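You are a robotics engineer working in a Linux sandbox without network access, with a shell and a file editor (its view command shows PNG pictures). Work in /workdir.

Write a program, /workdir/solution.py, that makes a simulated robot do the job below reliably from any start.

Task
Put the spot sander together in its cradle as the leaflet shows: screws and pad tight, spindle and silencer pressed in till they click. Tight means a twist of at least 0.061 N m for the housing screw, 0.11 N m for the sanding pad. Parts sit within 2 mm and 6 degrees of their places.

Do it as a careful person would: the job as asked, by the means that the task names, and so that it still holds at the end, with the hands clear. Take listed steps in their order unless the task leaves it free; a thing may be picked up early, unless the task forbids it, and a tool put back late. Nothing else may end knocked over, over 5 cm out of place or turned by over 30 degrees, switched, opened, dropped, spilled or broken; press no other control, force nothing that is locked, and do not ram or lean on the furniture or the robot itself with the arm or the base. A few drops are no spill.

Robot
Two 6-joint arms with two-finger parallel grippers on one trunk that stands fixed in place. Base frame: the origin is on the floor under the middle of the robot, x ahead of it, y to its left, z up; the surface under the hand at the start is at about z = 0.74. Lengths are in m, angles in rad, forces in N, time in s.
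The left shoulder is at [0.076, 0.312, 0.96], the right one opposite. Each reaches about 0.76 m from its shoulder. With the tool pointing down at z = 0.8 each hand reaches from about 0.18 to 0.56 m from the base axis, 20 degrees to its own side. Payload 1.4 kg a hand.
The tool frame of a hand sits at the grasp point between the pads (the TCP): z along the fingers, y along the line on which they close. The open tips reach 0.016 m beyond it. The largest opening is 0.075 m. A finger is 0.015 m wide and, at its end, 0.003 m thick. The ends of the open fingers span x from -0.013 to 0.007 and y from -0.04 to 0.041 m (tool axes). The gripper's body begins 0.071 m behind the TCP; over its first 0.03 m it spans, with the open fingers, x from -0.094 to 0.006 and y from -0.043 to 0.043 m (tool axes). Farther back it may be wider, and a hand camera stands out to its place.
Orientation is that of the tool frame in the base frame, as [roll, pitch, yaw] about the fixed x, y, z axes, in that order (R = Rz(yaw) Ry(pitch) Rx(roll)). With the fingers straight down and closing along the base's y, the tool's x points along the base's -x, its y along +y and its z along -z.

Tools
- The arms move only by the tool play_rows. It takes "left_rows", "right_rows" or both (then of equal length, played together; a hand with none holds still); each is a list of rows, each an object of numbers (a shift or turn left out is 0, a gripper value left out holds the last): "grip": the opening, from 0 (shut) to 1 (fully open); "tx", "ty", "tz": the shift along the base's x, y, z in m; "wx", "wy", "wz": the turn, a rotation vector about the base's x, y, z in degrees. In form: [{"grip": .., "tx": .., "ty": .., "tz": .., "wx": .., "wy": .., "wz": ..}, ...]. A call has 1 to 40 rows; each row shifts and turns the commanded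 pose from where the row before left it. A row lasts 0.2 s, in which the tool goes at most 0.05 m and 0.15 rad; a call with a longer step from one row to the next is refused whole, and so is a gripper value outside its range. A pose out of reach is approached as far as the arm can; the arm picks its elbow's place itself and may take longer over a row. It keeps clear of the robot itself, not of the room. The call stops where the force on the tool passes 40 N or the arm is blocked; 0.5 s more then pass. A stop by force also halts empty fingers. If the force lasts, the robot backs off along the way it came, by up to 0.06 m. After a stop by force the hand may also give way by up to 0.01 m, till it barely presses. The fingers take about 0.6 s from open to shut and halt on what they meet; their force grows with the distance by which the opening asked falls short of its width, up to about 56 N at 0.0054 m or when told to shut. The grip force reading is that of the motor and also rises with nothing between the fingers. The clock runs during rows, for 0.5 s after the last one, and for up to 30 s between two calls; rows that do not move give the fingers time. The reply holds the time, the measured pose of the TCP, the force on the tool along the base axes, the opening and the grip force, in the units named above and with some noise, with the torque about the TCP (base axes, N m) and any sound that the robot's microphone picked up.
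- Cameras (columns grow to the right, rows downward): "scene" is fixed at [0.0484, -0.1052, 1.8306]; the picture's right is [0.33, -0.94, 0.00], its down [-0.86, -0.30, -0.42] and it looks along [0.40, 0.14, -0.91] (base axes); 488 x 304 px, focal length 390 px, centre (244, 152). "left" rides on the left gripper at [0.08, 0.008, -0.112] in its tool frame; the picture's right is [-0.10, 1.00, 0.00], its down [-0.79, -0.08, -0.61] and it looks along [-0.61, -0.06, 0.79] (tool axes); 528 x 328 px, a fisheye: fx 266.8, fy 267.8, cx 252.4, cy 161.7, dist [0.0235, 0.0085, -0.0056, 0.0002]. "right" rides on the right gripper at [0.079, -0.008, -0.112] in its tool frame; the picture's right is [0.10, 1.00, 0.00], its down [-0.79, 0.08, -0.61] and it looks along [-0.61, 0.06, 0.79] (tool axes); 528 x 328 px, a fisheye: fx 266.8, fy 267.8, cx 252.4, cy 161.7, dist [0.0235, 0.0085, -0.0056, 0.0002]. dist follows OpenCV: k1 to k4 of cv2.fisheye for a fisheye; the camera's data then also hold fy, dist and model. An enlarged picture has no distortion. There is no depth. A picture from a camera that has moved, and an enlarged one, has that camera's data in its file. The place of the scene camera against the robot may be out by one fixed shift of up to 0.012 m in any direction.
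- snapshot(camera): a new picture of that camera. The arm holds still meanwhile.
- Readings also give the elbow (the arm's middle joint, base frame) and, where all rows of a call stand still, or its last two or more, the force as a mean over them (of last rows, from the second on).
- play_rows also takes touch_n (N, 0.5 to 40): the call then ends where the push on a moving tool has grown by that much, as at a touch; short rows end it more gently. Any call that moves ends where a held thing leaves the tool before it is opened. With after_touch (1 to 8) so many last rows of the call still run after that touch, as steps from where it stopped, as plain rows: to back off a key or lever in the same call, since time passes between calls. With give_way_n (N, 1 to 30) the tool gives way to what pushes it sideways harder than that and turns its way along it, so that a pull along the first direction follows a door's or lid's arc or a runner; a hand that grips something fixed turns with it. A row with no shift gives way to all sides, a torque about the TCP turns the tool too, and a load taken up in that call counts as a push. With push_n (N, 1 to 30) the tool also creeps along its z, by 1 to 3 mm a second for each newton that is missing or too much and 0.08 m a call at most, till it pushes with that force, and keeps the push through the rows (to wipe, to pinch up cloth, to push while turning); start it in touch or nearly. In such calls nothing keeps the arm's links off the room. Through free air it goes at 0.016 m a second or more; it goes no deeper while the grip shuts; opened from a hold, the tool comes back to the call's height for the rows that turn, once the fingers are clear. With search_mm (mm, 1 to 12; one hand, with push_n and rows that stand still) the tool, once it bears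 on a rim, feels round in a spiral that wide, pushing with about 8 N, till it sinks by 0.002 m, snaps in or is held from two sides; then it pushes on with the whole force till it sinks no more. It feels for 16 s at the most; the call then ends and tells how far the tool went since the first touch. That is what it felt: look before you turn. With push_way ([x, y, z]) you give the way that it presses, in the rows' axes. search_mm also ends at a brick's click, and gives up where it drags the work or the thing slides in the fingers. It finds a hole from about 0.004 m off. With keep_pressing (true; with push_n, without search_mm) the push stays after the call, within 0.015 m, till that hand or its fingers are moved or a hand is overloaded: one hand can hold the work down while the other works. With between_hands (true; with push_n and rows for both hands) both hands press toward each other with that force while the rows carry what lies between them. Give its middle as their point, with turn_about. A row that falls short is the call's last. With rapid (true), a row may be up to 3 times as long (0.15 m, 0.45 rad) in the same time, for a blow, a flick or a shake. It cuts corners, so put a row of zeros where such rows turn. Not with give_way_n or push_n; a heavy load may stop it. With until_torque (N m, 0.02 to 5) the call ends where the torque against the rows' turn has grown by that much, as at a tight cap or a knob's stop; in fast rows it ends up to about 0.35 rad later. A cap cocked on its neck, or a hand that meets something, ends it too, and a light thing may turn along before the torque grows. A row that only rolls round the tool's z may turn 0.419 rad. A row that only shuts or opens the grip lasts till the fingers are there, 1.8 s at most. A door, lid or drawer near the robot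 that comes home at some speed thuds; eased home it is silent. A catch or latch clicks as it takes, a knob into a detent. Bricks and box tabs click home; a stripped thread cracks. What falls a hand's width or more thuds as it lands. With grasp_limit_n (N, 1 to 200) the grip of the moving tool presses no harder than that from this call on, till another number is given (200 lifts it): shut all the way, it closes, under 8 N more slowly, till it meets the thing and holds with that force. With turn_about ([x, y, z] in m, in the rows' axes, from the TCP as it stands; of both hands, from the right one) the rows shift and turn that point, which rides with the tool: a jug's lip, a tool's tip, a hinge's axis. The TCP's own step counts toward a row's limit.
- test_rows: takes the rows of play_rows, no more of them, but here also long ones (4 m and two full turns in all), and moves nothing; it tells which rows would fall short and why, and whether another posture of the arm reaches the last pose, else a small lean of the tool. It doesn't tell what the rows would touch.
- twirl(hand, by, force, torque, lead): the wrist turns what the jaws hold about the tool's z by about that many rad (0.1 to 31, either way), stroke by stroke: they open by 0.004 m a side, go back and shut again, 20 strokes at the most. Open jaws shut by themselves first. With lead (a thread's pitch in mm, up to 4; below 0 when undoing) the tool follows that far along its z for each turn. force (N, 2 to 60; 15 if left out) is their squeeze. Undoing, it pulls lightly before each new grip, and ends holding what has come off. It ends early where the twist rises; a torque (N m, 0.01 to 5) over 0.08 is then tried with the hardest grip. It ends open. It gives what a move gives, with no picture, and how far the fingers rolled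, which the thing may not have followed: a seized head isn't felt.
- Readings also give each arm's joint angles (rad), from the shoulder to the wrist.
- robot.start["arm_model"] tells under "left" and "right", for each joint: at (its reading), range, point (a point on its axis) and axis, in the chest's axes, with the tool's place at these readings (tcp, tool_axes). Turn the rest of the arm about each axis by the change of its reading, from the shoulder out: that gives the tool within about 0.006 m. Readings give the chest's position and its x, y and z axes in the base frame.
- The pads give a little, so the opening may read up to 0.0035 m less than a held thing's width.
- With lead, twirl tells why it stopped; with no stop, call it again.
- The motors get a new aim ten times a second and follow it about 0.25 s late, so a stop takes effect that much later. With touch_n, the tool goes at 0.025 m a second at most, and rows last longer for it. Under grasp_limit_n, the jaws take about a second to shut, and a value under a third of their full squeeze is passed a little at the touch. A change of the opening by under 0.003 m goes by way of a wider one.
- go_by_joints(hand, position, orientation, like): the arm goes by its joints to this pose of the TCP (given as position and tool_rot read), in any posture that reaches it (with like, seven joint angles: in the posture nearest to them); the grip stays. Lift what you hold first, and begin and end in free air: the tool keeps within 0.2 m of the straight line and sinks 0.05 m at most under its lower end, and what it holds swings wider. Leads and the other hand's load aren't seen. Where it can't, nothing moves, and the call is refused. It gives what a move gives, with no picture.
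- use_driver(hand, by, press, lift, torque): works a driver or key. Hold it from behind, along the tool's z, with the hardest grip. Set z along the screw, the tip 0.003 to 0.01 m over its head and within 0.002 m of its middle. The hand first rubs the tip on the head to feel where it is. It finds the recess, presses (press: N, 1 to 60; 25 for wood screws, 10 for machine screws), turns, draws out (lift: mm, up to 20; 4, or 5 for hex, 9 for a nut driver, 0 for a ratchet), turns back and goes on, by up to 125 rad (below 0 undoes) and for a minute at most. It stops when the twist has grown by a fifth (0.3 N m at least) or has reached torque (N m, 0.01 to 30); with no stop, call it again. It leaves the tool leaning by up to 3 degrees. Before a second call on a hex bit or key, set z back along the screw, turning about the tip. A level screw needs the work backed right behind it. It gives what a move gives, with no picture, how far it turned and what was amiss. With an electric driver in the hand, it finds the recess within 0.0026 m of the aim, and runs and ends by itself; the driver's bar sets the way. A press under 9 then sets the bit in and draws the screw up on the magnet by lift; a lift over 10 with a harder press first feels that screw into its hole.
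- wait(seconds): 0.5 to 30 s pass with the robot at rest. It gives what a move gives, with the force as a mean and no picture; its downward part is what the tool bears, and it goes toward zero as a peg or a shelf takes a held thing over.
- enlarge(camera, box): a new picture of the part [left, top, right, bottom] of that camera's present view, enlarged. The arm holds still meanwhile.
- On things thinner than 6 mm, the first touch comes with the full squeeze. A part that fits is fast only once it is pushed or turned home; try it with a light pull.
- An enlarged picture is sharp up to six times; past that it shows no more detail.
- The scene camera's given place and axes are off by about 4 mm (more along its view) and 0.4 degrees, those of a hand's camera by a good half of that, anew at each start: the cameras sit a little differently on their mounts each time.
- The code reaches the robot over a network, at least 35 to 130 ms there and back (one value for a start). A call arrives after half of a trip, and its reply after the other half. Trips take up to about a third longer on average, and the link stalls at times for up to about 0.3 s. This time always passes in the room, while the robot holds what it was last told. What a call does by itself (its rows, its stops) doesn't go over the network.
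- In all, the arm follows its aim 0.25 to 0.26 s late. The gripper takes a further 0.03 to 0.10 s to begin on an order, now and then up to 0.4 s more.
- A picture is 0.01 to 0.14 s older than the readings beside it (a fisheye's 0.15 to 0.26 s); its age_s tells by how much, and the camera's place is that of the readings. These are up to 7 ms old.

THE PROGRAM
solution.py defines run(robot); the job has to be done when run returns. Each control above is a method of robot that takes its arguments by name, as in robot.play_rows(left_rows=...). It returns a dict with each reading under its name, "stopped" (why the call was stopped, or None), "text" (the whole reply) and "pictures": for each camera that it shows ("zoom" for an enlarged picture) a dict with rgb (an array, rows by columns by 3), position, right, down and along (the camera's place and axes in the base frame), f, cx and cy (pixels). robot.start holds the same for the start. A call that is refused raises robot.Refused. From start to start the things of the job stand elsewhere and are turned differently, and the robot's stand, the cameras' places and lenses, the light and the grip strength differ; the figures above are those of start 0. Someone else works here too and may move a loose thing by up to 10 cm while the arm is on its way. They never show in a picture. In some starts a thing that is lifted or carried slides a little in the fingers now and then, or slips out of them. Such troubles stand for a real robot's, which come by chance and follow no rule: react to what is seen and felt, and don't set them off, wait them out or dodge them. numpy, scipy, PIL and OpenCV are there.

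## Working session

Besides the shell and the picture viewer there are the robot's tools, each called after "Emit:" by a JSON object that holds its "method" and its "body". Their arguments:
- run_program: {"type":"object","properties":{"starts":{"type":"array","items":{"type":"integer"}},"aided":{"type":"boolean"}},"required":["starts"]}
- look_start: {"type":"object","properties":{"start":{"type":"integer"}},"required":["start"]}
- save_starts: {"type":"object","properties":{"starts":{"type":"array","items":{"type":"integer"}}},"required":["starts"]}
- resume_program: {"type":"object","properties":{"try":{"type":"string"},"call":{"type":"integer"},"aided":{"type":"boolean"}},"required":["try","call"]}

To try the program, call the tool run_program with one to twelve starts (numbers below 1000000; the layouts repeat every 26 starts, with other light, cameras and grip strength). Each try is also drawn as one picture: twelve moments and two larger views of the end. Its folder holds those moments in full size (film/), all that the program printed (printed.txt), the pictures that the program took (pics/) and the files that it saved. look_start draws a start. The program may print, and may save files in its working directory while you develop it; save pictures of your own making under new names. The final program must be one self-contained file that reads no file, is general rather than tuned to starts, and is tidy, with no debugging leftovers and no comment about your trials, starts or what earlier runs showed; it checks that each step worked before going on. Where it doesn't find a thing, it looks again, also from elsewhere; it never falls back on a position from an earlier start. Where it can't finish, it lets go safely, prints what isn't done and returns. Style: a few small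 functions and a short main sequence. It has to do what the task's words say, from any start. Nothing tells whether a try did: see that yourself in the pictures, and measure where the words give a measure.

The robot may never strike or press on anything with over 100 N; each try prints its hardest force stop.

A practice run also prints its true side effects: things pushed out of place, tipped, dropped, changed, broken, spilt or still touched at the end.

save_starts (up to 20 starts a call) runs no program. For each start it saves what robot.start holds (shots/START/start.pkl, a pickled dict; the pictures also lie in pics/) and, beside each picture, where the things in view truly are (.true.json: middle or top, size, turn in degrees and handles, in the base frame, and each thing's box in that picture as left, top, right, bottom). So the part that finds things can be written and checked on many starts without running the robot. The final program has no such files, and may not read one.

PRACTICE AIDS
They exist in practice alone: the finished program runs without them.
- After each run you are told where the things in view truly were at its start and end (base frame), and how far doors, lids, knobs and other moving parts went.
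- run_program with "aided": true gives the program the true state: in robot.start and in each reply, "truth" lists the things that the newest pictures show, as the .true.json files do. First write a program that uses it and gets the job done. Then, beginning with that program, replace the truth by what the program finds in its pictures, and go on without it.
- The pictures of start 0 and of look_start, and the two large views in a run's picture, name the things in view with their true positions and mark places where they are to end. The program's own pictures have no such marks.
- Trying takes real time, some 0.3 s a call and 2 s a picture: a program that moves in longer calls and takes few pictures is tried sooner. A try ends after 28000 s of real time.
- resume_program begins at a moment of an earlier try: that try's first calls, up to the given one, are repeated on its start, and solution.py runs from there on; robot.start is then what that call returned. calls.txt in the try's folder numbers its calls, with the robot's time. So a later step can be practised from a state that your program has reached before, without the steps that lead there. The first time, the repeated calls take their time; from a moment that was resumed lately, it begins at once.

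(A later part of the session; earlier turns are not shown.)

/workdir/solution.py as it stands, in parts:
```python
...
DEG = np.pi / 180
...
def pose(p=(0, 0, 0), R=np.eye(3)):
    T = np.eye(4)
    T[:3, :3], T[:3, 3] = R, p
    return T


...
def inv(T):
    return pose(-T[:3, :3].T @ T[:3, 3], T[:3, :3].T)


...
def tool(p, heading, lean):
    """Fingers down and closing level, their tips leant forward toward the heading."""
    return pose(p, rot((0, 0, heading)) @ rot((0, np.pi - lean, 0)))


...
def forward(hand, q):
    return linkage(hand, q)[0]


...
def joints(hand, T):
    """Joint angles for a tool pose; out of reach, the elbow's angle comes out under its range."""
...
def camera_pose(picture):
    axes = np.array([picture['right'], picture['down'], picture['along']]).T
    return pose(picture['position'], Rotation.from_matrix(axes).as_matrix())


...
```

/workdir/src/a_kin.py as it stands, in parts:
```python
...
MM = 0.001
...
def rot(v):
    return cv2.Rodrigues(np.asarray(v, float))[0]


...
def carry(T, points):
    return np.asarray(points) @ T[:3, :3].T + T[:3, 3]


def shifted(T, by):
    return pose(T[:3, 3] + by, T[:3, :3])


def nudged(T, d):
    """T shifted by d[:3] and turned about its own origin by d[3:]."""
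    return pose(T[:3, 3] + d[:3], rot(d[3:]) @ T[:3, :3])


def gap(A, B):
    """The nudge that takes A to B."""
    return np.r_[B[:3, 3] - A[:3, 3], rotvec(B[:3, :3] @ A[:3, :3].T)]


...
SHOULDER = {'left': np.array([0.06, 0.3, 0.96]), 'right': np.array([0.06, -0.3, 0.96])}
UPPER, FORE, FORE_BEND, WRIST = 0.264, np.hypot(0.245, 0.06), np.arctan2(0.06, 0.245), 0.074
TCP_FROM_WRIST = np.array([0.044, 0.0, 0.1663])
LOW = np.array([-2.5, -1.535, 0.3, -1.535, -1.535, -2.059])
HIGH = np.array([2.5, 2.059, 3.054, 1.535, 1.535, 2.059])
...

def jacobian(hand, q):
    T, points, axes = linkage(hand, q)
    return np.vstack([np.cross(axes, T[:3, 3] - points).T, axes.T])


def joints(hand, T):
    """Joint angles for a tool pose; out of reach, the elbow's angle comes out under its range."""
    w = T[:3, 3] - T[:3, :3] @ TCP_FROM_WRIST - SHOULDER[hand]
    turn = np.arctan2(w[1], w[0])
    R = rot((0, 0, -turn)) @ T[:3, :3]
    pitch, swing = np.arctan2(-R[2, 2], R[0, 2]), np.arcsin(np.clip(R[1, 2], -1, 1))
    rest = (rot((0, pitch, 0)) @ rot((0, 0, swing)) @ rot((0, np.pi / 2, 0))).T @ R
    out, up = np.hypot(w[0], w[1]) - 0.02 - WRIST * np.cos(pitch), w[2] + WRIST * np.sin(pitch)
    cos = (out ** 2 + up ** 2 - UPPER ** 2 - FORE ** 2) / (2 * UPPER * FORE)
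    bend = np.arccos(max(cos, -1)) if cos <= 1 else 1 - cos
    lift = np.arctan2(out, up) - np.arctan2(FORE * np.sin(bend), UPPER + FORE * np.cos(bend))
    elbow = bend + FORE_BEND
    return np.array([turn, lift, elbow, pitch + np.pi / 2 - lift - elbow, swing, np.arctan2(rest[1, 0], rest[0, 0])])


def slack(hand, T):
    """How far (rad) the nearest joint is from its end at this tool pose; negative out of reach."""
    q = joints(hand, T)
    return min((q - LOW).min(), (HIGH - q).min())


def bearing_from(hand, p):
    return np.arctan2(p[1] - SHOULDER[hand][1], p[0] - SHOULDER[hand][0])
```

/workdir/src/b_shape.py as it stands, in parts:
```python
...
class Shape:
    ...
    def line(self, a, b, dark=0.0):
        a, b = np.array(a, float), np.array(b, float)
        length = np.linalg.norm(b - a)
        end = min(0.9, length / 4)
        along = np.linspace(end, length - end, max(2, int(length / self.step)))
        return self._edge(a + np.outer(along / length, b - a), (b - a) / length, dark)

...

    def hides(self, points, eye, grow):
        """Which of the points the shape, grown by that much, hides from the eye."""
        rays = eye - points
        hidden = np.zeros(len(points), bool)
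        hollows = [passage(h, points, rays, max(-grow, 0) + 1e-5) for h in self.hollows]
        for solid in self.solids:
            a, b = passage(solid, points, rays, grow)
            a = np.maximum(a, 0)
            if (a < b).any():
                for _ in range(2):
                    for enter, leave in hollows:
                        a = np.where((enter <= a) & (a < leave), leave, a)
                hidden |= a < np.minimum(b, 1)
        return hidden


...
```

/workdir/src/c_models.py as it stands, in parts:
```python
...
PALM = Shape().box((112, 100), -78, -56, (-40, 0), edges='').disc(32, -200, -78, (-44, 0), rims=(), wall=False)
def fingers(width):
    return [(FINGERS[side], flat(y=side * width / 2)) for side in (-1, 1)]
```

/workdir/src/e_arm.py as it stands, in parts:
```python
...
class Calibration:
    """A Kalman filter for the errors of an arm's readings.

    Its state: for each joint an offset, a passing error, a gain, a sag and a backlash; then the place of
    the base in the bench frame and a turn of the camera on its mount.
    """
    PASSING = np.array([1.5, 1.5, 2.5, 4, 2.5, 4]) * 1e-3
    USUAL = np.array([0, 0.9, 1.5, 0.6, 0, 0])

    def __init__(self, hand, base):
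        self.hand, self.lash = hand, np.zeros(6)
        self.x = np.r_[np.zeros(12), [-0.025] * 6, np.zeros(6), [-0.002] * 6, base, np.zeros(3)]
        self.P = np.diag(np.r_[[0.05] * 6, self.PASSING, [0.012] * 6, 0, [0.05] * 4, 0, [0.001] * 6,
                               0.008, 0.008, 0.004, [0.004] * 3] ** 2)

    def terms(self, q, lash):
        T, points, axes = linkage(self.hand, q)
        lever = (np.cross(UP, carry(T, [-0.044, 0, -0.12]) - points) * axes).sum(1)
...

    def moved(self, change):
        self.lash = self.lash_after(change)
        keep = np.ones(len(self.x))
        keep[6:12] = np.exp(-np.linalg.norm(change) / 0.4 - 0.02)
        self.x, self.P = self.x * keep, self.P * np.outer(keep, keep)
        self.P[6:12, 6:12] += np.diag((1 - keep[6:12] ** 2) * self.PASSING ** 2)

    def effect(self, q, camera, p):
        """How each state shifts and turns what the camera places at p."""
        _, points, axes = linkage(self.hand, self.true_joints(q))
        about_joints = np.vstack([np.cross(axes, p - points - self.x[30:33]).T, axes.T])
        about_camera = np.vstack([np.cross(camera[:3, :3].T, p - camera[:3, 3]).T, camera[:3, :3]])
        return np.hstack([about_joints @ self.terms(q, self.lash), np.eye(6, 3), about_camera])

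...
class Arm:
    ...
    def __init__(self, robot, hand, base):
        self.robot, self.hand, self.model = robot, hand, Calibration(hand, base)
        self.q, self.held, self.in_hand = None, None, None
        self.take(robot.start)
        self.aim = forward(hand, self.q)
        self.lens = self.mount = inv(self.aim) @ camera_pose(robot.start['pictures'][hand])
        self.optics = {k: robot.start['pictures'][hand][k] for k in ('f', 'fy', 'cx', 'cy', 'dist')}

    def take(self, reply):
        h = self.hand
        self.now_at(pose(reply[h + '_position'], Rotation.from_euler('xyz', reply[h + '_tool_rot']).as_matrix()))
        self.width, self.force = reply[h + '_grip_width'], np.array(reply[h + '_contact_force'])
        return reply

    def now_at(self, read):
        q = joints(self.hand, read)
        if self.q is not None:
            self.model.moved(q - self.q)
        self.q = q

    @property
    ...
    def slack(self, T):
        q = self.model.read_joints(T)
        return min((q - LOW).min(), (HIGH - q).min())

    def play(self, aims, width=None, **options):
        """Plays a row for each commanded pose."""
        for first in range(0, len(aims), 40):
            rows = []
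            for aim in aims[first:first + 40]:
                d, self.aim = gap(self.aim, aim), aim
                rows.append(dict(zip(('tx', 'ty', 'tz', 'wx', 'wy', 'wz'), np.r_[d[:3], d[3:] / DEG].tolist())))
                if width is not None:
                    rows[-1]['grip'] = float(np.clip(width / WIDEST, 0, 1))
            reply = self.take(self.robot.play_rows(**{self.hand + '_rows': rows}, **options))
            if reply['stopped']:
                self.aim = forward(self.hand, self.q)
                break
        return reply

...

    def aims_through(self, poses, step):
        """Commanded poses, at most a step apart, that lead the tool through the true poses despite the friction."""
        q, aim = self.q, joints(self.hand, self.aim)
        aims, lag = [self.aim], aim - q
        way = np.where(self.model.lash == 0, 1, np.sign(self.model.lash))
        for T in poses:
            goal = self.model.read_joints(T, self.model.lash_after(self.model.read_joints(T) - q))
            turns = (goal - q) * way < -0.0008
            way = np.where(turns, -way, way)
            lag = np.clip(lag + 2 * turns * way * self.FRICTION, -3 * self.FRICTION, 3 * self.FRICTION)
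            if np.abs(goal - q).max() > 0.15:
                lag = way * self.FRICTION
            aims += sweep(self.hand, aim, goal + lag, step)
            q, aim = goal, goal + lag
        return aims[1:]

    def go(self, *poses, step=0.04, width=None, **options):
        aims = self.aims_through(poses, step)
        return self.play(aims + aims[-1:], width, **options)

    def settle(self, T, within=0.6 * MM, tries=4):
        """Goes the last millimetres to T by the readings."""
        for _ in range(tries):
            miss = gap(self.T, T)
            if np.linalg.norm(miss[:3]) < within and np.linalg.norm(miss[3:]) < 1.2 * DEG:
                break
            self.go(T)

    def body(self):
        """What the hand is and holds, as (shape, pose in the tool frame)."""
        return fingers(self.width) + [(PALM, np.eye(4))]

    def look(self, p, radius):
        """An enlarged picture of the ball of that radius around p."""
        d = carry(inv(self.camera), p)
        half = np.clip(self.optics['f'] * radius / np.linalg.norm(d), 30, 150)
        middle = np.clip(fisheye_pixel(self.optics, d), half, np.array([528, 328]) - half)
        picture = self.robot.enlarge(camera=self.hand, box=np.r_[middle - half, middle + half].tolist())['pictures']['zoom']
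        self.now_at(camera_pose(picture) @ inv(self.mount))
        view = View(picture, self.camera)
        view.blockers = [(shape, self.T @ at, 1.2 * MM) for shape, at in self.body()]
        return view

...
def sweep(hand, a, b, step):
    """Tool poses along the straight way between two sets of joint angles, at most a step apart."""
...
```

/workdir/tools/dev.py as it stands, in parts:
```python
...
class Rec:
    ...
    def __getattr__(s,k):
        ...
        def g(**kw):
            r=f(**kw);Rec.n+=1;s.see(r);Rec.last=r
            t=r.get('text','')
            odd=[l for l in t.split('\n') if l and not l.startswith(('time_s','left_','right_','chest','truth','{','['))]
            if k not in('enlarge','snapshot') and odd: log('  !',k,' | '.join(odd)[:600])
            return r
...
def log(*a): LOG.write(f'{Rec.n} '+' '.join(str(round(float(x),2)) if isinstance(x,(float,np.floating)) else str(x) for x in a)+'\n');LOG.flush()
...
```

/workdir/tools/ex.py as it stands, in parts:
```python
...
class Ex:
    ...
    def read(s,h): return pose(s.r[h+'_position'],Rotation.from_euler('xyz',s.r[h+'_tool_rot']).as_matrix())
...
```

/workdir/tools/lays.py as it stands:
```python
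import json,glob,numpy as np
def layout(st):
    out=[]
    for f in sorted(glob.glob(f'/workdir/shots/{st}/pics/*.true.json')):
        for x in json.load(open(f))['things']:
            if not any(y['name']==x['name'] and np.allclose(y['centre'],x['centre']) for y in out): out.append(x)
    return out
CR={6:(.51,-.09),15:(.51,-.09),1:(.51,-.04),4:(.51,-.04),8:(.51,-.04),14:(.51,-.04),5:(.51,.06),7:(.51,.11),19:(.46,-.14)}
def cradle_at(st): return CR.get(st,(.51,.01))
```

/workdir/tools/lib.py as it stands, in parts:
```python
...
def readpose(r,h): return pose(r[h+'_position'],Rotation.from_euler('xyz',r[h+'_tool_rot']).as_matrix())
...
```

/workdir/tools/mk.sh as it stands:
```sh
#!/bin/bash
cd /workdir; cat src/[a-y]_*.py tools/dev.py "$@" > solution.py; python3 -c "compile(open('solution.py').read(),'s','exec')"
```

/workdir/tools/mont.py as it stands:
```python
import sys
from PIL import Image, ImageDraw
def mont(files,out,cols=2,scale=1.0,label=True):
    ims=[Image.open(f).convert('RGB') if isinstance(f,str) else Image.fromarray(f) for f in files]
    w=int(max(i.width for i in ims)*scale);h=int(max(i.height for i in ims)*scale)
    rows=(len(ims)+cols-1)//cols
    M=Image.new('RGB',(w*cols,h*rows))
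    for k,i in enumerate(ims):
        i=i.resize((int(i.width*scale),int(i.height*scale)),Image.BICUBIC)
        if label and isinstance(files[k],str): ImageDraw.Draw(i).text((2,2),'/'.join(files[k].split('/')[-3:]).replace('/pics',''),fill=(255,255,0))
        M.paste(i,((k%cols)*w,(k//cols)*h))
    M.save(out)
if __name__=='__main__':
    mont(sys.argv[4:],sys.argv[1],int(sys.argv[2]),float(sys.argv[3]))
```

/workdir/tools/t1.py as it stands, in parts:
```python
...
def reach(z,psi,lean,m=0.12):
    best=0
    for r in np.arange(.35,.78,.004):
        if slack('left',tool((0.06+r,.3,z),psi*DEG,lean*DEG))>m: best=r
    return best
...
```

```bash
cd /workdir && python3 - <<'E'
s=open('tools/dev.py').read()
s=s.replace("'chest','truth'","'left joints allow','right joints allow','chest','truth'")
open('tools/dev.py','w').write(s)
s=open('src/e_arm.py').read()
s=s.replace("        self.now_at(camera_pose(picture) @ inv(self.mount))\n","")
s=s.replace("""        self.now_at(pose(reply[h + '_position'], Rotation.from_euler('xyz', reply[h + '_tool_rot']).as_matrix()))
        self.width, self.force = reply[h + '_grip_width'], np.array(reply[h + '_contact_force'])
        return reply

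    def now_at(self, read):
        q = joints(self.hand, read)
        if self.q is not None:
            self.model.moved(q - self.q)
        self.q = q
""","""        q = joints(h, pose(reply[h + '_position'], Rotation.from_euler('xyz', reply[h + '_tool_rot']).as_matrix()))
        if self.q is not None:
            self.model.moved(q - self.q)
        self.q, self.width, self.force = q, reply[h + '_grip_width'], np.array(reply[h + '_contact_force'])
        return reply
""")
open('src/e_arm.py','w').write(s)
E
cat > tools/x2.py <<'E'
def run(robot):
    robot=Rec(robot);a=Arm(robot,'left',np.zeros(3));D=[];rng=np.random.default_rng(1)
    T=tool((.49,.02,.87),-33*DEG,25*DEG);a.go(T);q0=joints('left',a.aim)
    def to(qs,tag):
        a.play([forward('left',q) for q in qs]);D.append((tag,qs[-1]-q0,a.q-q0,a.force))
    q=q0.copy()
    for d in [1]*22+[-1]*30:
        q=q+d*.0015;to([q],'step')
    for rate in(.0005,.002,.008):
        for k in range(8):
            g=q0+rng.uniform(-.01,.01,6);sg=np.array([1,1,-1,1,1,1])
            n=min(int(.03/rate),30);to([g-sg*.05]*2+[g-sg*rate*(n-i) for i in range(n+1)],f'ramp{rate}')
    for k in range(8):
        g=q0+rng.uniform(-.01,.01,6);to([g-sg*.05]*2+[g-sg*.05*.6**i for i in range(10)]+[g],'ease')
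    for hold in(1,2):
        for k in range(8):
            g=q0+rng.uniform(-.01,.01,6);to([g+sg*(-1)**i*A for i,A in enumerate(np.linspace(.025,0,16)) for _ in range(hold)],f'dither{hold}')
    for k in range(3): to([g]*5,'still')
    pickle.dump(D,open('D.pkl','wb'))
E
tools/mk.sh tools/x2.py
```

```text
(no output)
```

Emit:
{"method": "run_program", "body": {"starts": [0,1], "aided": true}}

```text
start 0: the program ran to its end; ended at 265 s after 104 calls; force stops 0; side effects: none; picture: runs/008_start0/film.png
truly, at the start (base frame, m): ball bearing middle [0.324, 0.17, 0.744], turned 142.0 degrees; ball bearing middle [0.562, -0.151, 0.744], turned -36.0 degrees; bronze end plate middle [0.512, 0.108, 0.744], turned -149.0 degrees; slotted rotor middle [0.586, 0.084, 0.751], turned -70.0 degrees; motor cylinder middle [0.67, 0.258, 0.75], turned -108.0 degrees; grey end plate middle [0.382, -0.239, 0.744], turned 5.0 degrees; motor housing middle [0.578, -0.467, 0.768], turned 14.0 degrees; housing screw middle [0.485, -0.19, 0.777], turned -90.0 degrees; housing screw middle [0.485, -0.222, 0.777], turned -90.0 degrees; housing screw middle [0.485, -0.254, 0.777], turned -90.0 degrees; sander spindle middle [0.351, -0.112, 0.754], turned 113.0 degrees; exhaust silencer middle [0.485, -0.292, 0.79], turned -90.0 degrees; sanding pad middle [0.59, -0.235, 0.789], turned -90.0 degrees; tee handle hex key middle [0.589, -0.333, 0.806], turned -90.0 degrees
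truly, at the end (base frame, m): ball bearing middle [0.324, 0.17, 0.744], turned 142.0 degrees; ball bearing middle [0.562, -0.151, 0.744], turned -36.0 degrees; bronze end plate middle [0.512, 0.108, 0.744], turned -149.0 degrees; slotted rotor middle [0.586, 0.084, 0.751], turned -70.0 degrees; motor cylinder middle [0.67, 0.258, 0.75], turned -108.0 degrees; grey end plate middle [0.382, -0.239, 0.744], turned 5.0 degrees; motor housing middle [0.578, -0.467, 0.768], turned 14.0 degrees; housing screw middle [0.485, -0.19, 0.777], turned -90.0 degrees; housing screw middle [0.485, -0.222, 0.777], turned -90.0 degrees; housing screw middle [0.485, -0.254, 0.777], turned -90.0 degrees; sander spindle middle [0.351, -0.112, 0.754], turned 113.0 degrees; exhaust silencer middle [0.485, -0.292, 0.79], turned -90.0 degrees; sanding pad middle [0.59, -0.235, 0.789], turned -90.0 degrees; sander head middle [0.51, -0.029, 0.782], turned -90.0 degrees; leaflet middle [0.768, -0.049, 0.873], turned -91.0 degrees; tee handle hex key middle [0.589, -0.333, 0.806], turned -90.0 degrees

start 1: the program ran to its end; ended at 269 s after 104 calls; force stops 0; side effects: none; picture: runs/008_start1/film.png
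truly, at the start (base frame, m): ball bearing middle [0.318, -0.036, 0.744], turned 178.0 degrees; ball bearing middle [0.61, -0.177, 0.744], turned 131.0 degrees; bronze end plate middle [0.44, 0.127, 0.744], turned -71.0 degrees; slotted rotor middle [0.542, 0.079, 0.751], turned 165.0 degrees; motor cylinder middle [0.382, 0.037, 0.75], turned 103.0 degrees; grey end plate middle [0.334, -0.308, 0.744], turned -66.0 degrees; motor housing middle [0.386, -0.437, 0.768], turned -148.0 degrees; housing screw middle [0.485, -0.24, 0.777], turned -90.0 degrees; housing screw middle [0.485, -0.272, 0.777], turned -90.0 degrees; housing screw middle [0.485, -0.304, 0.777], turned -90.0 degrees; sander spindle middle [0.404, -0.309, 0.754], turned 175.0 degrees; exhaust silencer middle [0.485, -0.342, 0.79], turned -90.0 degrees; sanding pad middle [0.59, -0.285, 0.789], turned -90.0 degrees; tee handle hex key middle [0.589, -0.383, 0.806], turned -90.0 degrees
truly, at the end (base frame, m): ball bearing middle [0.318, -0.036, 0.744], turned 178.0 degrees; ball bearing middle [0.61, -0.177, 0.744], turned 131.0 degrees; bronze end plate middle [0.44, 0.127, 0.744], turned -71.0 degrees; slotted rotor middle [0.542, 0.079, 0.751], turned 165.0 degrees; motor cylinder middle [0.382, 0.037, 0.75], turned 103.0 degrees; grey end plate middle [0.334, -0.308, 0.744], turned -66.0 degrees; motor housing middle [0.386, -0.437, 0.768], turned -148.0 degrees; housing screw middle [0.485, -0.24, 0.777], turned -90.0 degrees; housing screw middle [0.485, -0.272, 0.777], turned -90.0 degrees; housing screw middle [0.485, -0.304, 0.777], turned -90.0 degrees; sander spindle middle [0.404, -0.309, 0.754], turned 175.0 degrees; exhaust silencer middle [0.485, -0.342, 0.79], turned -90.0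 degrees; sanding pad middle [0.59, -0.285, 0.789], turned -90.0 degrees; sander head middle [0.51, -0.079, 0.782], turned -90.0 degrees; leaflet middle [0.76, -0.061, 0.873], turned -92.0 degrees; tee handle hex key middle [0.589, -0.383, 0.806], turned -90.0 degrees
```

```bash
cd /workdir && cat > tools/an6.py <<'E'
exec(open('tools/lib.py').read())
im=np.full((700,1500,3),255,np.uint8)
for r,d in enumerate(sorted(glob.glob('runs/008_start*'))):
    D=pickle.load(open(d+'/D.pkl','rb'))
    for tag in dict.fromkeys(x[0] for x in D):
        lag=np.array([x[1]-x[2] for x in D if x[0]==tag])*1e3
        if tag!='step': print(tag,lag.mean(0).round(1),lag.std(0).round(1))
    A=np.array([x[1] for x in D if x[0]=='step'])*1e3;Q=np.array([x[2] for x in D if x[0]=='step'])*1e3
    for j in range(6):
        o=np.array([60+250*j,270+350*r])
        cv2.line(im,tuple(o+[-50,75]),tuple(o+[140,-210]),(200,200,200))
        P=(np.c_[A[:,j]*4,-Q[:,j]*6]+o).astype(np.int32);cv2.polylines(im,[P],False,(0,0,0))
        for p in P: cv2.circle(im,tuple(p),2,(0,0,255),-1)
cv2.imwrite('v/a.png',im)
E
python3 tools/an6.py
```

```text
ramp0.0005 [  6.    0.8  18.4 -14.   -7.   10.6] [ 2.6  2.7 11.4  9.3  5.7  5.4]
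ramp0.002 [ 11.1 -10.4  51.7 -35.4 -16.9  18.4] [1.  3.6 6.  3.6 1.9 2.1]
ramp0.008 [ 11.9 -13.3  59.8 -37.6 -16.9  19.7] [2.3 2.2 5.6 3.8 3.7 2.1]
ease [ 11.  -15.8  62.6 -40.  -16.5  19.9] [0.5 2.9 5.6 5.7 2.4 1.7]
dither1 [  8.5 -24.2  67.9 -44.  -22.9  18.4] [0.9 2.5 3.6 2.7 1.  1. ]
dither2 [  8.  -25.3  69.6 -43.4 -23.8  18.2] [1.3 4.5 7.3 4.4 2.3 2.2]
still [  8.5 -30.8  77.6 -42.9 -24.2  18.7] [0. 0. 0. 0. 0. 0.]
ramp0.0005 [  5.5  -0.5  20.7 -15.5  -5.7  10.6] [ 2.1  3.  11.6  9.1  7.1  4.3]
ramp0.002 [ 10.9 -11.   53.4 -36.8 -16.3  19. ] [1.5 4.2 7.8 5.1 1.9 1.9]
ramp0.008 [ 11.8 -12.1  58.9 -39.4 -13.8  19.8] [1.  4.  7.6 4.3 2.4 3.2]
ease [ 11.3 -16.2  64.8 -42.8 -15.2  19.6] [1.7 2.7 3.8 3.3 2.8 1.5]
dither1 [  8.3 -26.   72.9 -47.2 -19.9  18.6] [1.3 2.6 6.2 4.7 1.6 1.4]
dither2 [  8.2 -27.   71.4 -44.6 -22.   17.9] [1.3 5.3 8.9 6.3 1.1 2. ]
still [  8.6 -33.9  87.  -55.1 -20.4  15.2] [0.  0.3 0.6 0.2 0.  0. ]
```

View /workdir/v/a.png

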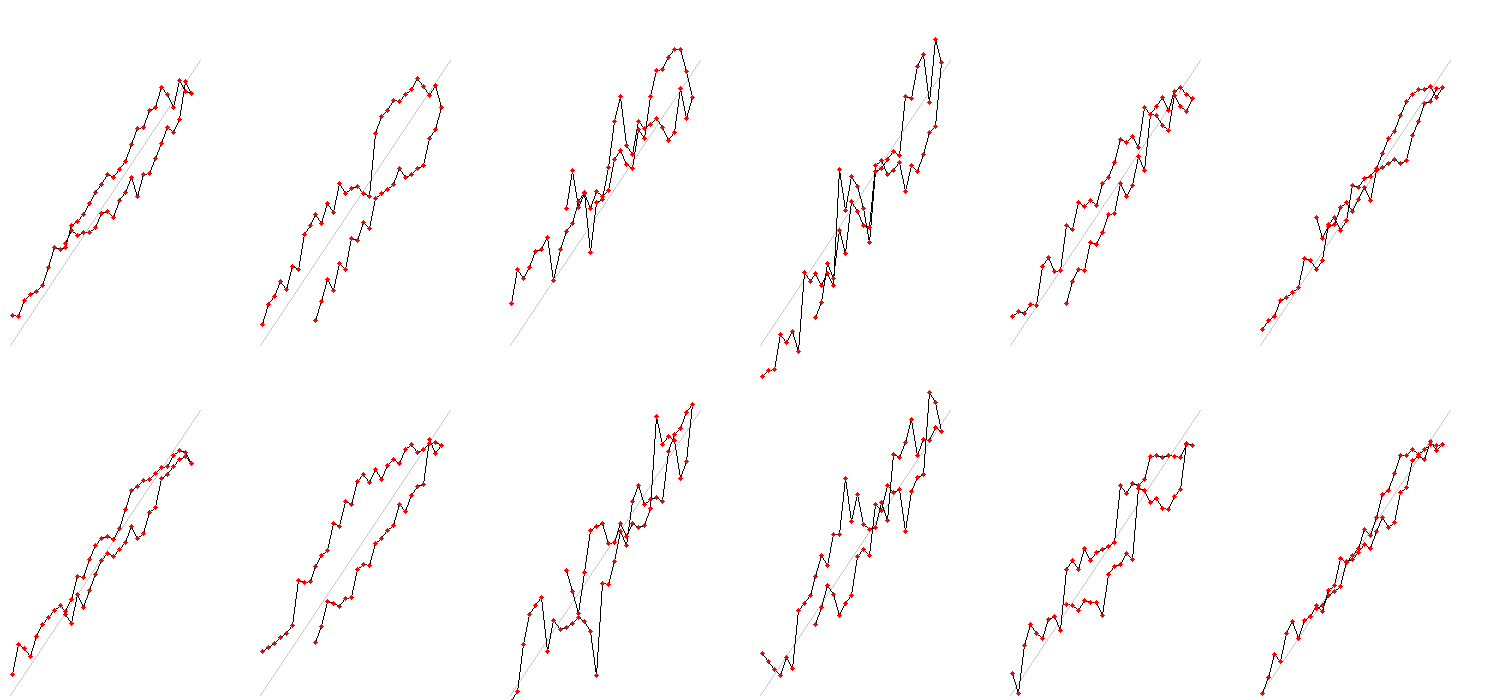

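```bash
cd /workdir && cat > tools/an7.py <<'E'
exec(open('tools/lib.py').read())
out=pickle.load(open('v/an4.pkl','rb'))
st=1
L=[x for x in pickle.load(open(f'runs/004_start{st}/log.pkl','rb')) if x.get('tag')=='step']
D=[d for d in out[st,'left'] if d['tag']=='step']
print(len(L),len(D))
P=[]
for x,d in zip(L,D):
    T=inv(d['seen'])@inv(d['lens']);p=carry(T,[0,0,.03])
    R=readpose(x['r'],'left');qq=np.array(x['r']['left_joint angles'])
    P.append(np.r_[carry(x['aim']['left'],[0,0,.03]),carry(R,[0,0,.03]),carry(forward('left',d['q']),[0,0,.03]),p,gap(x['aim']['left'],R)[3:]])
P=np.array(P)*1e3
for r in np.diff(P,axis=0)[:24]: print(r[:3].round(1),'read',r[3:6].round(1),'picread',r[6:9].round(1),'seen',r[9:12].round(1),'rot',r[12:].round(0))
print(L[0]['r']['left_joint angles'],joints('left',readpose(L[0]['r'],'left'))*1e3,L[0]['pic']['position'],L[0]['pic']['right'])
E
python3 tools/an7.py; head -c 600 runs/008_start0/calls.txt | head -3; ls runs/008_start0
```

```text
36 36
[2. 0. 0.] read [ 2.9 -0.6  0.9] picread [ 2.8 -0.7  0.3] seen [ 2.  -1.4  1. ] rot [-2. -3.  2.]
[2. 0. 0.] read [ 1.7  0.4 -0. ] picread [ 1.7 -0.2 -0.8] seen [ 1.6  0.1 -0.5] rot [ 2.  1. -1.]
[-2.  0.  0.] read [-1.3 -1.4 -1.1] picread [-0.6  0.1 -0.7] seen [ 0.2  0.  -0.8] rot [ 1.  2. -2.]
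[-2.  0.  0.] read [-2.   2.1 -3.1] picread [-2.6  1.3 -3.1] seen [-2.7  2.  -3.9] rot [5. 6. 1.]
[-2.  0.  0.] read [-2.1  0.5 -0.3] picread [-2.   0.5 -0.4] seen [-1.6  1.1 -0.2] rot [ 2.  1. -1.]
[-2.  0.  0.] read [-2.2  0.7 -0.9] picread [-2.3  1.  -0.8] seen [-1.5  1.1 -0.3] rot [0. 0. 0.]
[-2.  0.  0.] read [-1.5 -0.2  0.3] picread [-1.3  0.   0.3] seen [-1.4  0.8 -0.7] rot [0. 0. 0.]
[-2.  0.  0.] read [-1.6  0.3 -0.6] picread [-1.8 -0.2 -0.4] seen [-1.8 -0.2  0. ] rot [1. 2. 1.]
[2. 0. 0.] read [1.3 0.  1.2] picread [1.3 0.3 1. ] seen [ 0.4 -0.3  0.9] rot [-3. -1.  1.]
[2. 0. 0.] read [ 2.9 -1.5  3.6] picread [ 2.8 -1.5  3.6] seen [ 3.1 -2.3  4.1] rot [-6. -8. -1.]
[2. 0. 0.] read [ 0.4 -1.9  0.3] picread [ 1.7 -1.3  0.9] seen [ 1.3 -1.   0.9] rot [ 1. -1. -0.]
[0. 2. 0.] read [1.8 2.2 0.6] picread [ 0.2  2.1 -0.3] seen [ 0.3 -0.1 -0.1] rot [ 1. -1.  4.]
[0. 2. 0.] read [-1.4  3.5 -4.2] picread [-0.9  3.  -4. ] seen [-1.5  3.7 -4.1] rot [ 6.  6. -2.]
[0. 2. 0.] read [-0.4  1.5 -1.6] picread [-0.3  1.5 -1.3] seen [-0.5  1.4 -1.6] rot [ 1.  2. -0.]
[ 0. -2.  0.] read [-0.5 -0.5 -0.3] picread [-0.6 -0.6 -0.8] seen [-0.2  0.3 -0.3] rot [1. 2. 1.]
[ 0. -2.  0.] read [ 1.3 -2.4  3.6] picread [ 1.1 -2.7  4. ] seen [ 2.1 -1.6  3.5] rot [-4. -6. -3.]
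[ 0. -2.  0.] read [ 0.8 -1.3  2.1] picread [ 0.9 -0.7  1.6] seen [ 1.2 -0.9  2.2] rot [-2. -3.  1.]
[ 0. -2.  0.] read [ 0.5 -1.9  1.2] picread [ 0.5 -1.8  1.3] seen [ 0.8 -1.5  1. ] rot [-3. -2.  1.]
[ 0. -2.  0.] read [ 1.4 -1.2 -0.2] picread [ 1.2 -1.2  0.2] seen [ 1.4 -1.1 -0.1] rot [-0.  0. -1.]
[ 0. -2.  0.] read [-0.5 -2.9 -0.2] picread [-0.4 -2.9 -0.6] seen [-0.7 -3.1 -0.2] rot [0. 0. 0.]
[0. 2. 0.] read [0.5 0.5 0. ] picread [0.5 0.6 0.1] seen [ 0.  -0.1 -0. ] rot [ 0. -0.  1.]
[0. 2. 0.] read [-0.3  2.2 -1.2] picread [-0.9  1.6 -1.6] seen [-0.6  0.5 -0.7] rot [2. 5. 1.]
[0. 2. 0.] read [-2.7  2.3 -3. ] picread [-2.   2.4 -3.2] seen [-3.2  2.5 -3.9] rot [7. 6. 1.]
[0. 0. 2.] read [ 0.1 -0.5  2.5] picread [ 0.2 -0.3  2.9] seen [ 0.  -0.   2.5] rot [-4. -5.  0.]
[0.648, 0.841, 0.0, 1.21, 0.565, 1.569, -0.002] [-647.71  842.51 1207.09  566.99   -2.54    1.63] [0.4  0.05 0.9 ] [0.67 0.74 0.05]
1 4.4 s play_rows
2 5.1 s play_rows
3 5.9 s play_rows
D.pkl
calls.txt
film
film.png
log.txt
pics
printed.txt
solution.py
```

```bash
cd /workdir && cat > tools/an7.py <<'E'
exec(open('tools/lib.py').read())
out=pickle.load(open('v/an4.pkl','rb'))
def qj(r,h):
    a=np.array(r[h+'_joint angles'])[[0,1,3,4,5,6]]-[0,0,0,0,np.pi/2,0]
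    return a
for h in('left','right'):
    L=[x for d in glob.glob('runs/00[45]*/log.pkl') for x in pickle.load(open(d,'rb')) if 'pic' not in x]
    A=np.array([qj(x['r'],h) for x in L]);B=np.array([joints(h,readpose(x['r'],h)) for x in L])
    sg=np.sign((A*B).sum(0));print(h,sg,((A*sg-B)*1e3).mean(0),((A*sg-B)*1e3).std(0))
    G=np.array([gap(forward(h,a*sg),readpose(x['r'],h)) for a,x in zip(A,L)])*1e3;print('  pose-FK',G.mean(0),G.std(0))
    if h=='left': SG=sg
for st in(0,1,3,10):
    L=[x for x in pickle.load(open(f'runs/004_start{st}/log.pkl','rb')) if x.get('tag')=='step']
    D=[d for d in out[st,'left'] if d['tag']=='step'];P=[]
    for x,d in zip(L,D):
        T=inv(d['seen'])@inv(d['lens']);p=carry(T,[0,0,.03])
        P.append(np.r_[[carry(X,[0,0,.03])-p for X in (x['aim']['left'],readpose(x['r'],'left'),forward('left',d['q']),forward('left',qj(x['r'],'left')*SG))]]@rot((0,0,d['q'][0])))
    print(st,'aim/read/pic/joints minus seen, sd of radial,side,up:',(np.array(P).std(0)*1e3).round(2).tolist())
print(pickle.load(open('shots/0/start.pkl','rb'))['pictures']['left']['position'],pickle.load(open('shots/0/start.pkl','rb'))['pictures']['left']['right'])
E
python3 tools/an7.py
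```

```text
left [-1.  1.  1.  1.  1. -1.] [ 0.01  0.11 -0.15  0.02 -0.03  0.14] [0.75 1.06 1.69 1.43 0.92 0.93]
  pose-FK [-0.03  0.    0.01  0.02  0.13  0.09] [0.24 0.27 0.3  0.89 1.09 1.05]
right [ 1.  1.  1.  1. -1.  1.] [ 0.12  0.02 -0.26  0.03 -0.08  0.17] [0.63 1.53 2.95 1.6  0.79 0.75]
  pose-FK [-0.08  0.01 -0.07  0.17  0.16  0.04] [0.21 0.22 0.32 1.   1.05 0.8 ]
0 aim/read/pic/joints minus seen, sd of radial,side,up: [[1.39, 2.33, 2.71], [0.95, 1.64, 0.34], [1.05, 1.63, 0.36], [0.98, 1.7, 0.46]]
1 aim/read/pic/joints minus seen, sd of radial,side,up: [[1.27, 1.67, 2.37], [0.7, 1.11, 0.35], [0.8, 1.06, 0.51], [0.75, 1.12, 0.48]]
3 aim/read/pic/joints minus seen, sd of radial,side,up: [[1.55, 2.33, 2.36], [1.05, 1.58, 0.27], [1.06, 1.59, 0.26], [1.03, 1.64, 0.47]]
10 aim/read/pic/joints minus seen, sd of radial,side,up: [[1.36, 2.49, 2.61], [1.17, 1.75, 0.33], [1.18, 1.7, 0.32], [1.17, 1.76, 0.53]]
[0.17 0.48 1.09] [0.1  1.   0.01]
```

```bash
cd /workdir
python3 - <<'E'
s=open('src/a_kin.py').read()
s=s[:s.index("def jacobian")]+'''def joints(hand, T):
    """Joint angles for tool poses; out of reach, the elbow's angle comes out under its range."""
    R = T[..., :3, :3]
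    w = np.moveaxis(T[..., :3, 3] - R @ TCP_FROM_WRIST - SHOULDER[hand], -1, 0)
    turn = np.arctan2(w[1], w[0])
    c, s = np.cos(turn)[..., None], np.sin(turn)[..., None]
    ahead, aside = c * R[..., 0, :] + s * R[..., 1, :], c * R[..., 1, :] - s * R[..., 0, :]
    pitch, swing = np.arctan2(-R[..., 2, 2], ahead[..., 2]), np.arcsin(np.clip(aside[..., 2], -1, 1))
    out, up = np.hypot(w[0], w[1]) - 0.02 - WRIST * np.cos(pitch), w[2] + WRIST * np.sin(pitch)
    cos = (out ** 2 + up ** 2 - UPPER ** 2 - FORE ** 2) / (2 * UPPER * FORE)
    bend = np.where(cos <= 1, np.arccos(np.clip(cos, -1, 1)), 1 - cos)
    lift = np.arctan2(out, up) - np.arctan2(FORE * np.sin(bend), UPPER + FORE * np.cos(bend))
    elbow = bend + FORE_BEND
    return np.stack([turn, lift, elbow, pitch + np.pi / 2 - lift - elbow, swing, np.arctan2(aside[..., 0], aside[..., 1])], -1)


def levers(q):
    """About how far out from each joint the weight beyond it hangs."""
    slope = q[..., 1] + q[..., 2] - np.pi / 2
    wrist = 0.12 * np.cos(slope + q[..., 3])
    elbow = wrist + FORE * np.cos(slope - FORE_BEND)
    none = 0 * wrist
    return np.stack([none, elbow + UPPER * np.sin(q[..., 1]), elbow, wrist, 0.05 * np.sin(q[..., 4]), none], -1)


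def slack(q):
    """How far the nearest joint is from its end; negative out of reach."""
    return np.minimum(q - LOW, HIGH - q).min(-1)
'''
s=s.replace('''    return np.asarray(points) @ T[:3, :3].T + T[:3, 3]
''','''    """Points in the frame of a pose, or of each of many poses, as points in the outer frame."""
    return np.asarray(points) @ T[..., :3, :3].swapaxes(-1, -2) + (T[:3, 3] if T.ndim == 2 else T[..., None, :3, 3])
''').replace('''    return pose(T[:3, 3] + by, T[:3, :3])
''','''    T = T.copy()
    T[..., :3, 3] += by
    return T
''')
open('src/a_kin.py','w').write(s)

s=open('src/b_shape.py').read()
s=s.replace('''    def hides(self''','''    def distance(self, points):
        """About how far each point lies outside the solids."""
        found = np.full(points.shape[:-1], np.inf)
        for s in self.solids:
            if s.ndim == 1:
                d = np.stack([np.hypot(points[..., 0] - s[0], points[..., 1] - s[1]) - s[2], s[3] - points[..., 2], points[..., 2] - s[4]], -1)
            else:
                d = points @ s[:, :3].T - s[:, 3]
            found = np.minimum(found, np.linalg.norm(np.maximum(d, 0), axis=-1) + np.minimum(d.max(-1), 0))
        return found

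    def hides(self''')
open('src/b_shape.py','w').write(s)

s=open('src/e_arm.py').read()
s=s.replace(s[s.index("    def __init__(self, hand, base):"):s.index("    def moved(self")],'''    BACKLASH = np.array([2.9, 1.5, 1.8, 2, 2, 2.4]) * 1e-3

    def __init__(self, hand, base):
        self.hand, self.lash = hand, np.zeros(6)
        self.x = np.r_[np.zeros(12), [-0.025] * 6, np.zeros(6), -self.BACKLASH, base, np.zeros(3)]
        self.P = np.diag(np.r_[[0.05] * 6, self.PASSING, [0.012] * 6, 0, [0.05] * 4, 0, [0.0007] * 6,
                               0.008, 0.008, 0.004, [0.004] * 3] ** 2)

    @property
    def base(self):
        return self.x[30:33]

    def terms(self, q, lash):
        return np.ones(6), np.ones(6), q - self.USUAL, levers(q), self.lash if lash is None else lash

    def true_joints(self, q, lash=None):
        return q + sum(term * x for term, x in zip(self.terms(q, lash), self.x[:30].reshape(5, 6)))

    def true_pose(self, q):
        return shifted(forward(self.hand, self.true_joints(q)), self.base)

    def read_joints(self, T, lash=None):
        """What the joints read with the tool truly at T."""
        true = q = joints(self.hand, shifted(T, -self.base))
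        for _ in range(3):
            q = q + true - self.true_joints(q, lash)
        return q

    def lash_after(self, change):
        return np.clip(self.lash + change / self.BACKLASH, -1, 1)

''')
s=s.replace("about_joints @ self.terms(q, self.lash), np.eye","*(about_joints * term for term in self.terms(q, None)), np.eye").replace("points - self.x[30:33]","points - self.base")
s=s.replace("    USUAL = np.array([0, 0.9, 1.5, 0.6, 0, 0])\n\n","    USUAL = np.array([0, 0.9, 1.5, 0.6, 0, 0])\n")
s=s.replace('''        return min((q - LOW).min(), (HIGH - q).min())
''','''        return np.minimum(slack(q), slack(self.model.true_joints(q)))

    def bearing(self, p):
        """The direction in which the arm reaches out to p."""
        out = p - self.model.base - SHOULDER[self.hand]
        return np.arctan2(out[1], out[0])
''')
s=s.replace('''                d, self.aim = gap(self.aim, aim), aim
                rows.append(dict(zip(('tx', 'ty', 'tz', 'wx', 'wy', 'wz'), np.r_[d[:3], d[3:] / DEG].tolist())))
''','''                d = gap(self.aim, aim)
                shift, turn = d[:3].round(4), (d[3:] / DEG).round(1)
                self.aim = nudged(self.aim, np.r_[shift, turn * DEG])
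                rows.append(dict(zip(('tx', 'ty', 'tz', 'wx', 'wy', 'wz'), np.r_[shift, turn].tolist())))
''')
s=s.replace(s[s.index("    def aims_through"):s.index("    def body(self")],'''    def aims_through(self, poses, step):
        """Commanded poses, at most a step apart, that lead the tool through the true poses despite the friction."""
        q, aim, aims = self.q, joints(self.hand, self.aim), []
        for T in poses:
            goal = self.model.read_joints(T, self.model.lash_after(self.model.read_joints(T) - q))
            lead = np.clip(aim - q + 2 * (goal - q), -self.FRICTION, self.FRICTION)
            aims += sweep(self.hand, aim, goal + lead, step)
            q, aim = goal, goal + lead
        return aims

    def go(self, *poses, step=0.04, width=None, **options):
        aims = self.aims_through(poses, step)
        return self.play(aims + aims[-1:], width, **options)

    def nudge(self, d):
        """Shifts and turns the commanded pose by d."""
        aims = sweep(self.hand, joints(self.hand, self.aim), joints(self.hand, nudged(self.aim, d)), 0.01)
        return self.play(aims + aims[-1:])

    def settle(self, T, within=0.7 * MM, height=2 * MM, tries=6):
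        """Goes the last millimetres to T by the readings."""
        for _ in range(tries):
            miss = gap(self.T, T)
            if np.hypot(*miss[:2]) < within and abs(miss[2]) < height and np.linalg.norm(miss[3:]) < 1.2 * DEG:
                return True
            self.nudge(miss * np.where(np.arange(6) == 2, 0.6, 0.9))
        return False

''')
s=s.replace("""        self.q, self.held, self.in_hand = None, None, None""","""        self.q, self.held, self.in_hand = None, None, None""")
s=s.replace('''        """What the hand is and holds, as (shape, pose in the tool frame)."""
        return fingers(self.width) + [(PALM, np.eye(4))]''','''        """The hand's shapes, each with its pose."""
        return [(shape, self.T @ at) for shape, at in fingers(self.width) + [(PALM, np.eye(4))]]''')
s=s.replace("[(shape, self.T @ at, 1.2 * MM) for shape, at in self.body()]","[(shape, T, 1.2 * MM) for shape, T in self.body()]")
open('src/e_arm.py','w').write(s)
E
python3 - <<'E'
exec(open('/workdir/tools/lib.py').read())
q=np.array([.3,.8,1.3,.5,-.4,1.9]);T=forward('left',q);print(joints('left',T),joints('left',np.array([T,T])).shape)
from lays import *
for st in range(20):
    for x in layout(st):
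        if x['name']=='leaflet': print(st,np.array(x['centre'][:2])*100-np.array(cradle_at(st))*100,x['size'],x['yaw'],x['tilt'],x['foot_top_z'])
print([x for x in layout(0) if 'hex' in x['name']], {x['name'] for st in range(20) for x in layout(st)})
E
```

```text
[ 0.3  0.8  1.3  0.5 -0.4  1.9] (2, 6)
[{'name': 'tee handle hex key', 'centre': [0.589, -0.333, 0.806], 'size': [0.02, 0.064, 0.122], 'yaw': -90.0, 'tilt': 2, 'foot_top_z': [0.744, 0.868], 'box': [-30, 214, -2, 250]}] {'grey end plate', 'housing screw', 'sander spindle', 'sander head', 'exhaust silencer', 'bronze end plate', 'tee handle hex key', 'rotor vane', 'slotted rotor', 'ball bearing', 'motor housing', 'motor cylinder', 'sanding pad'}
```

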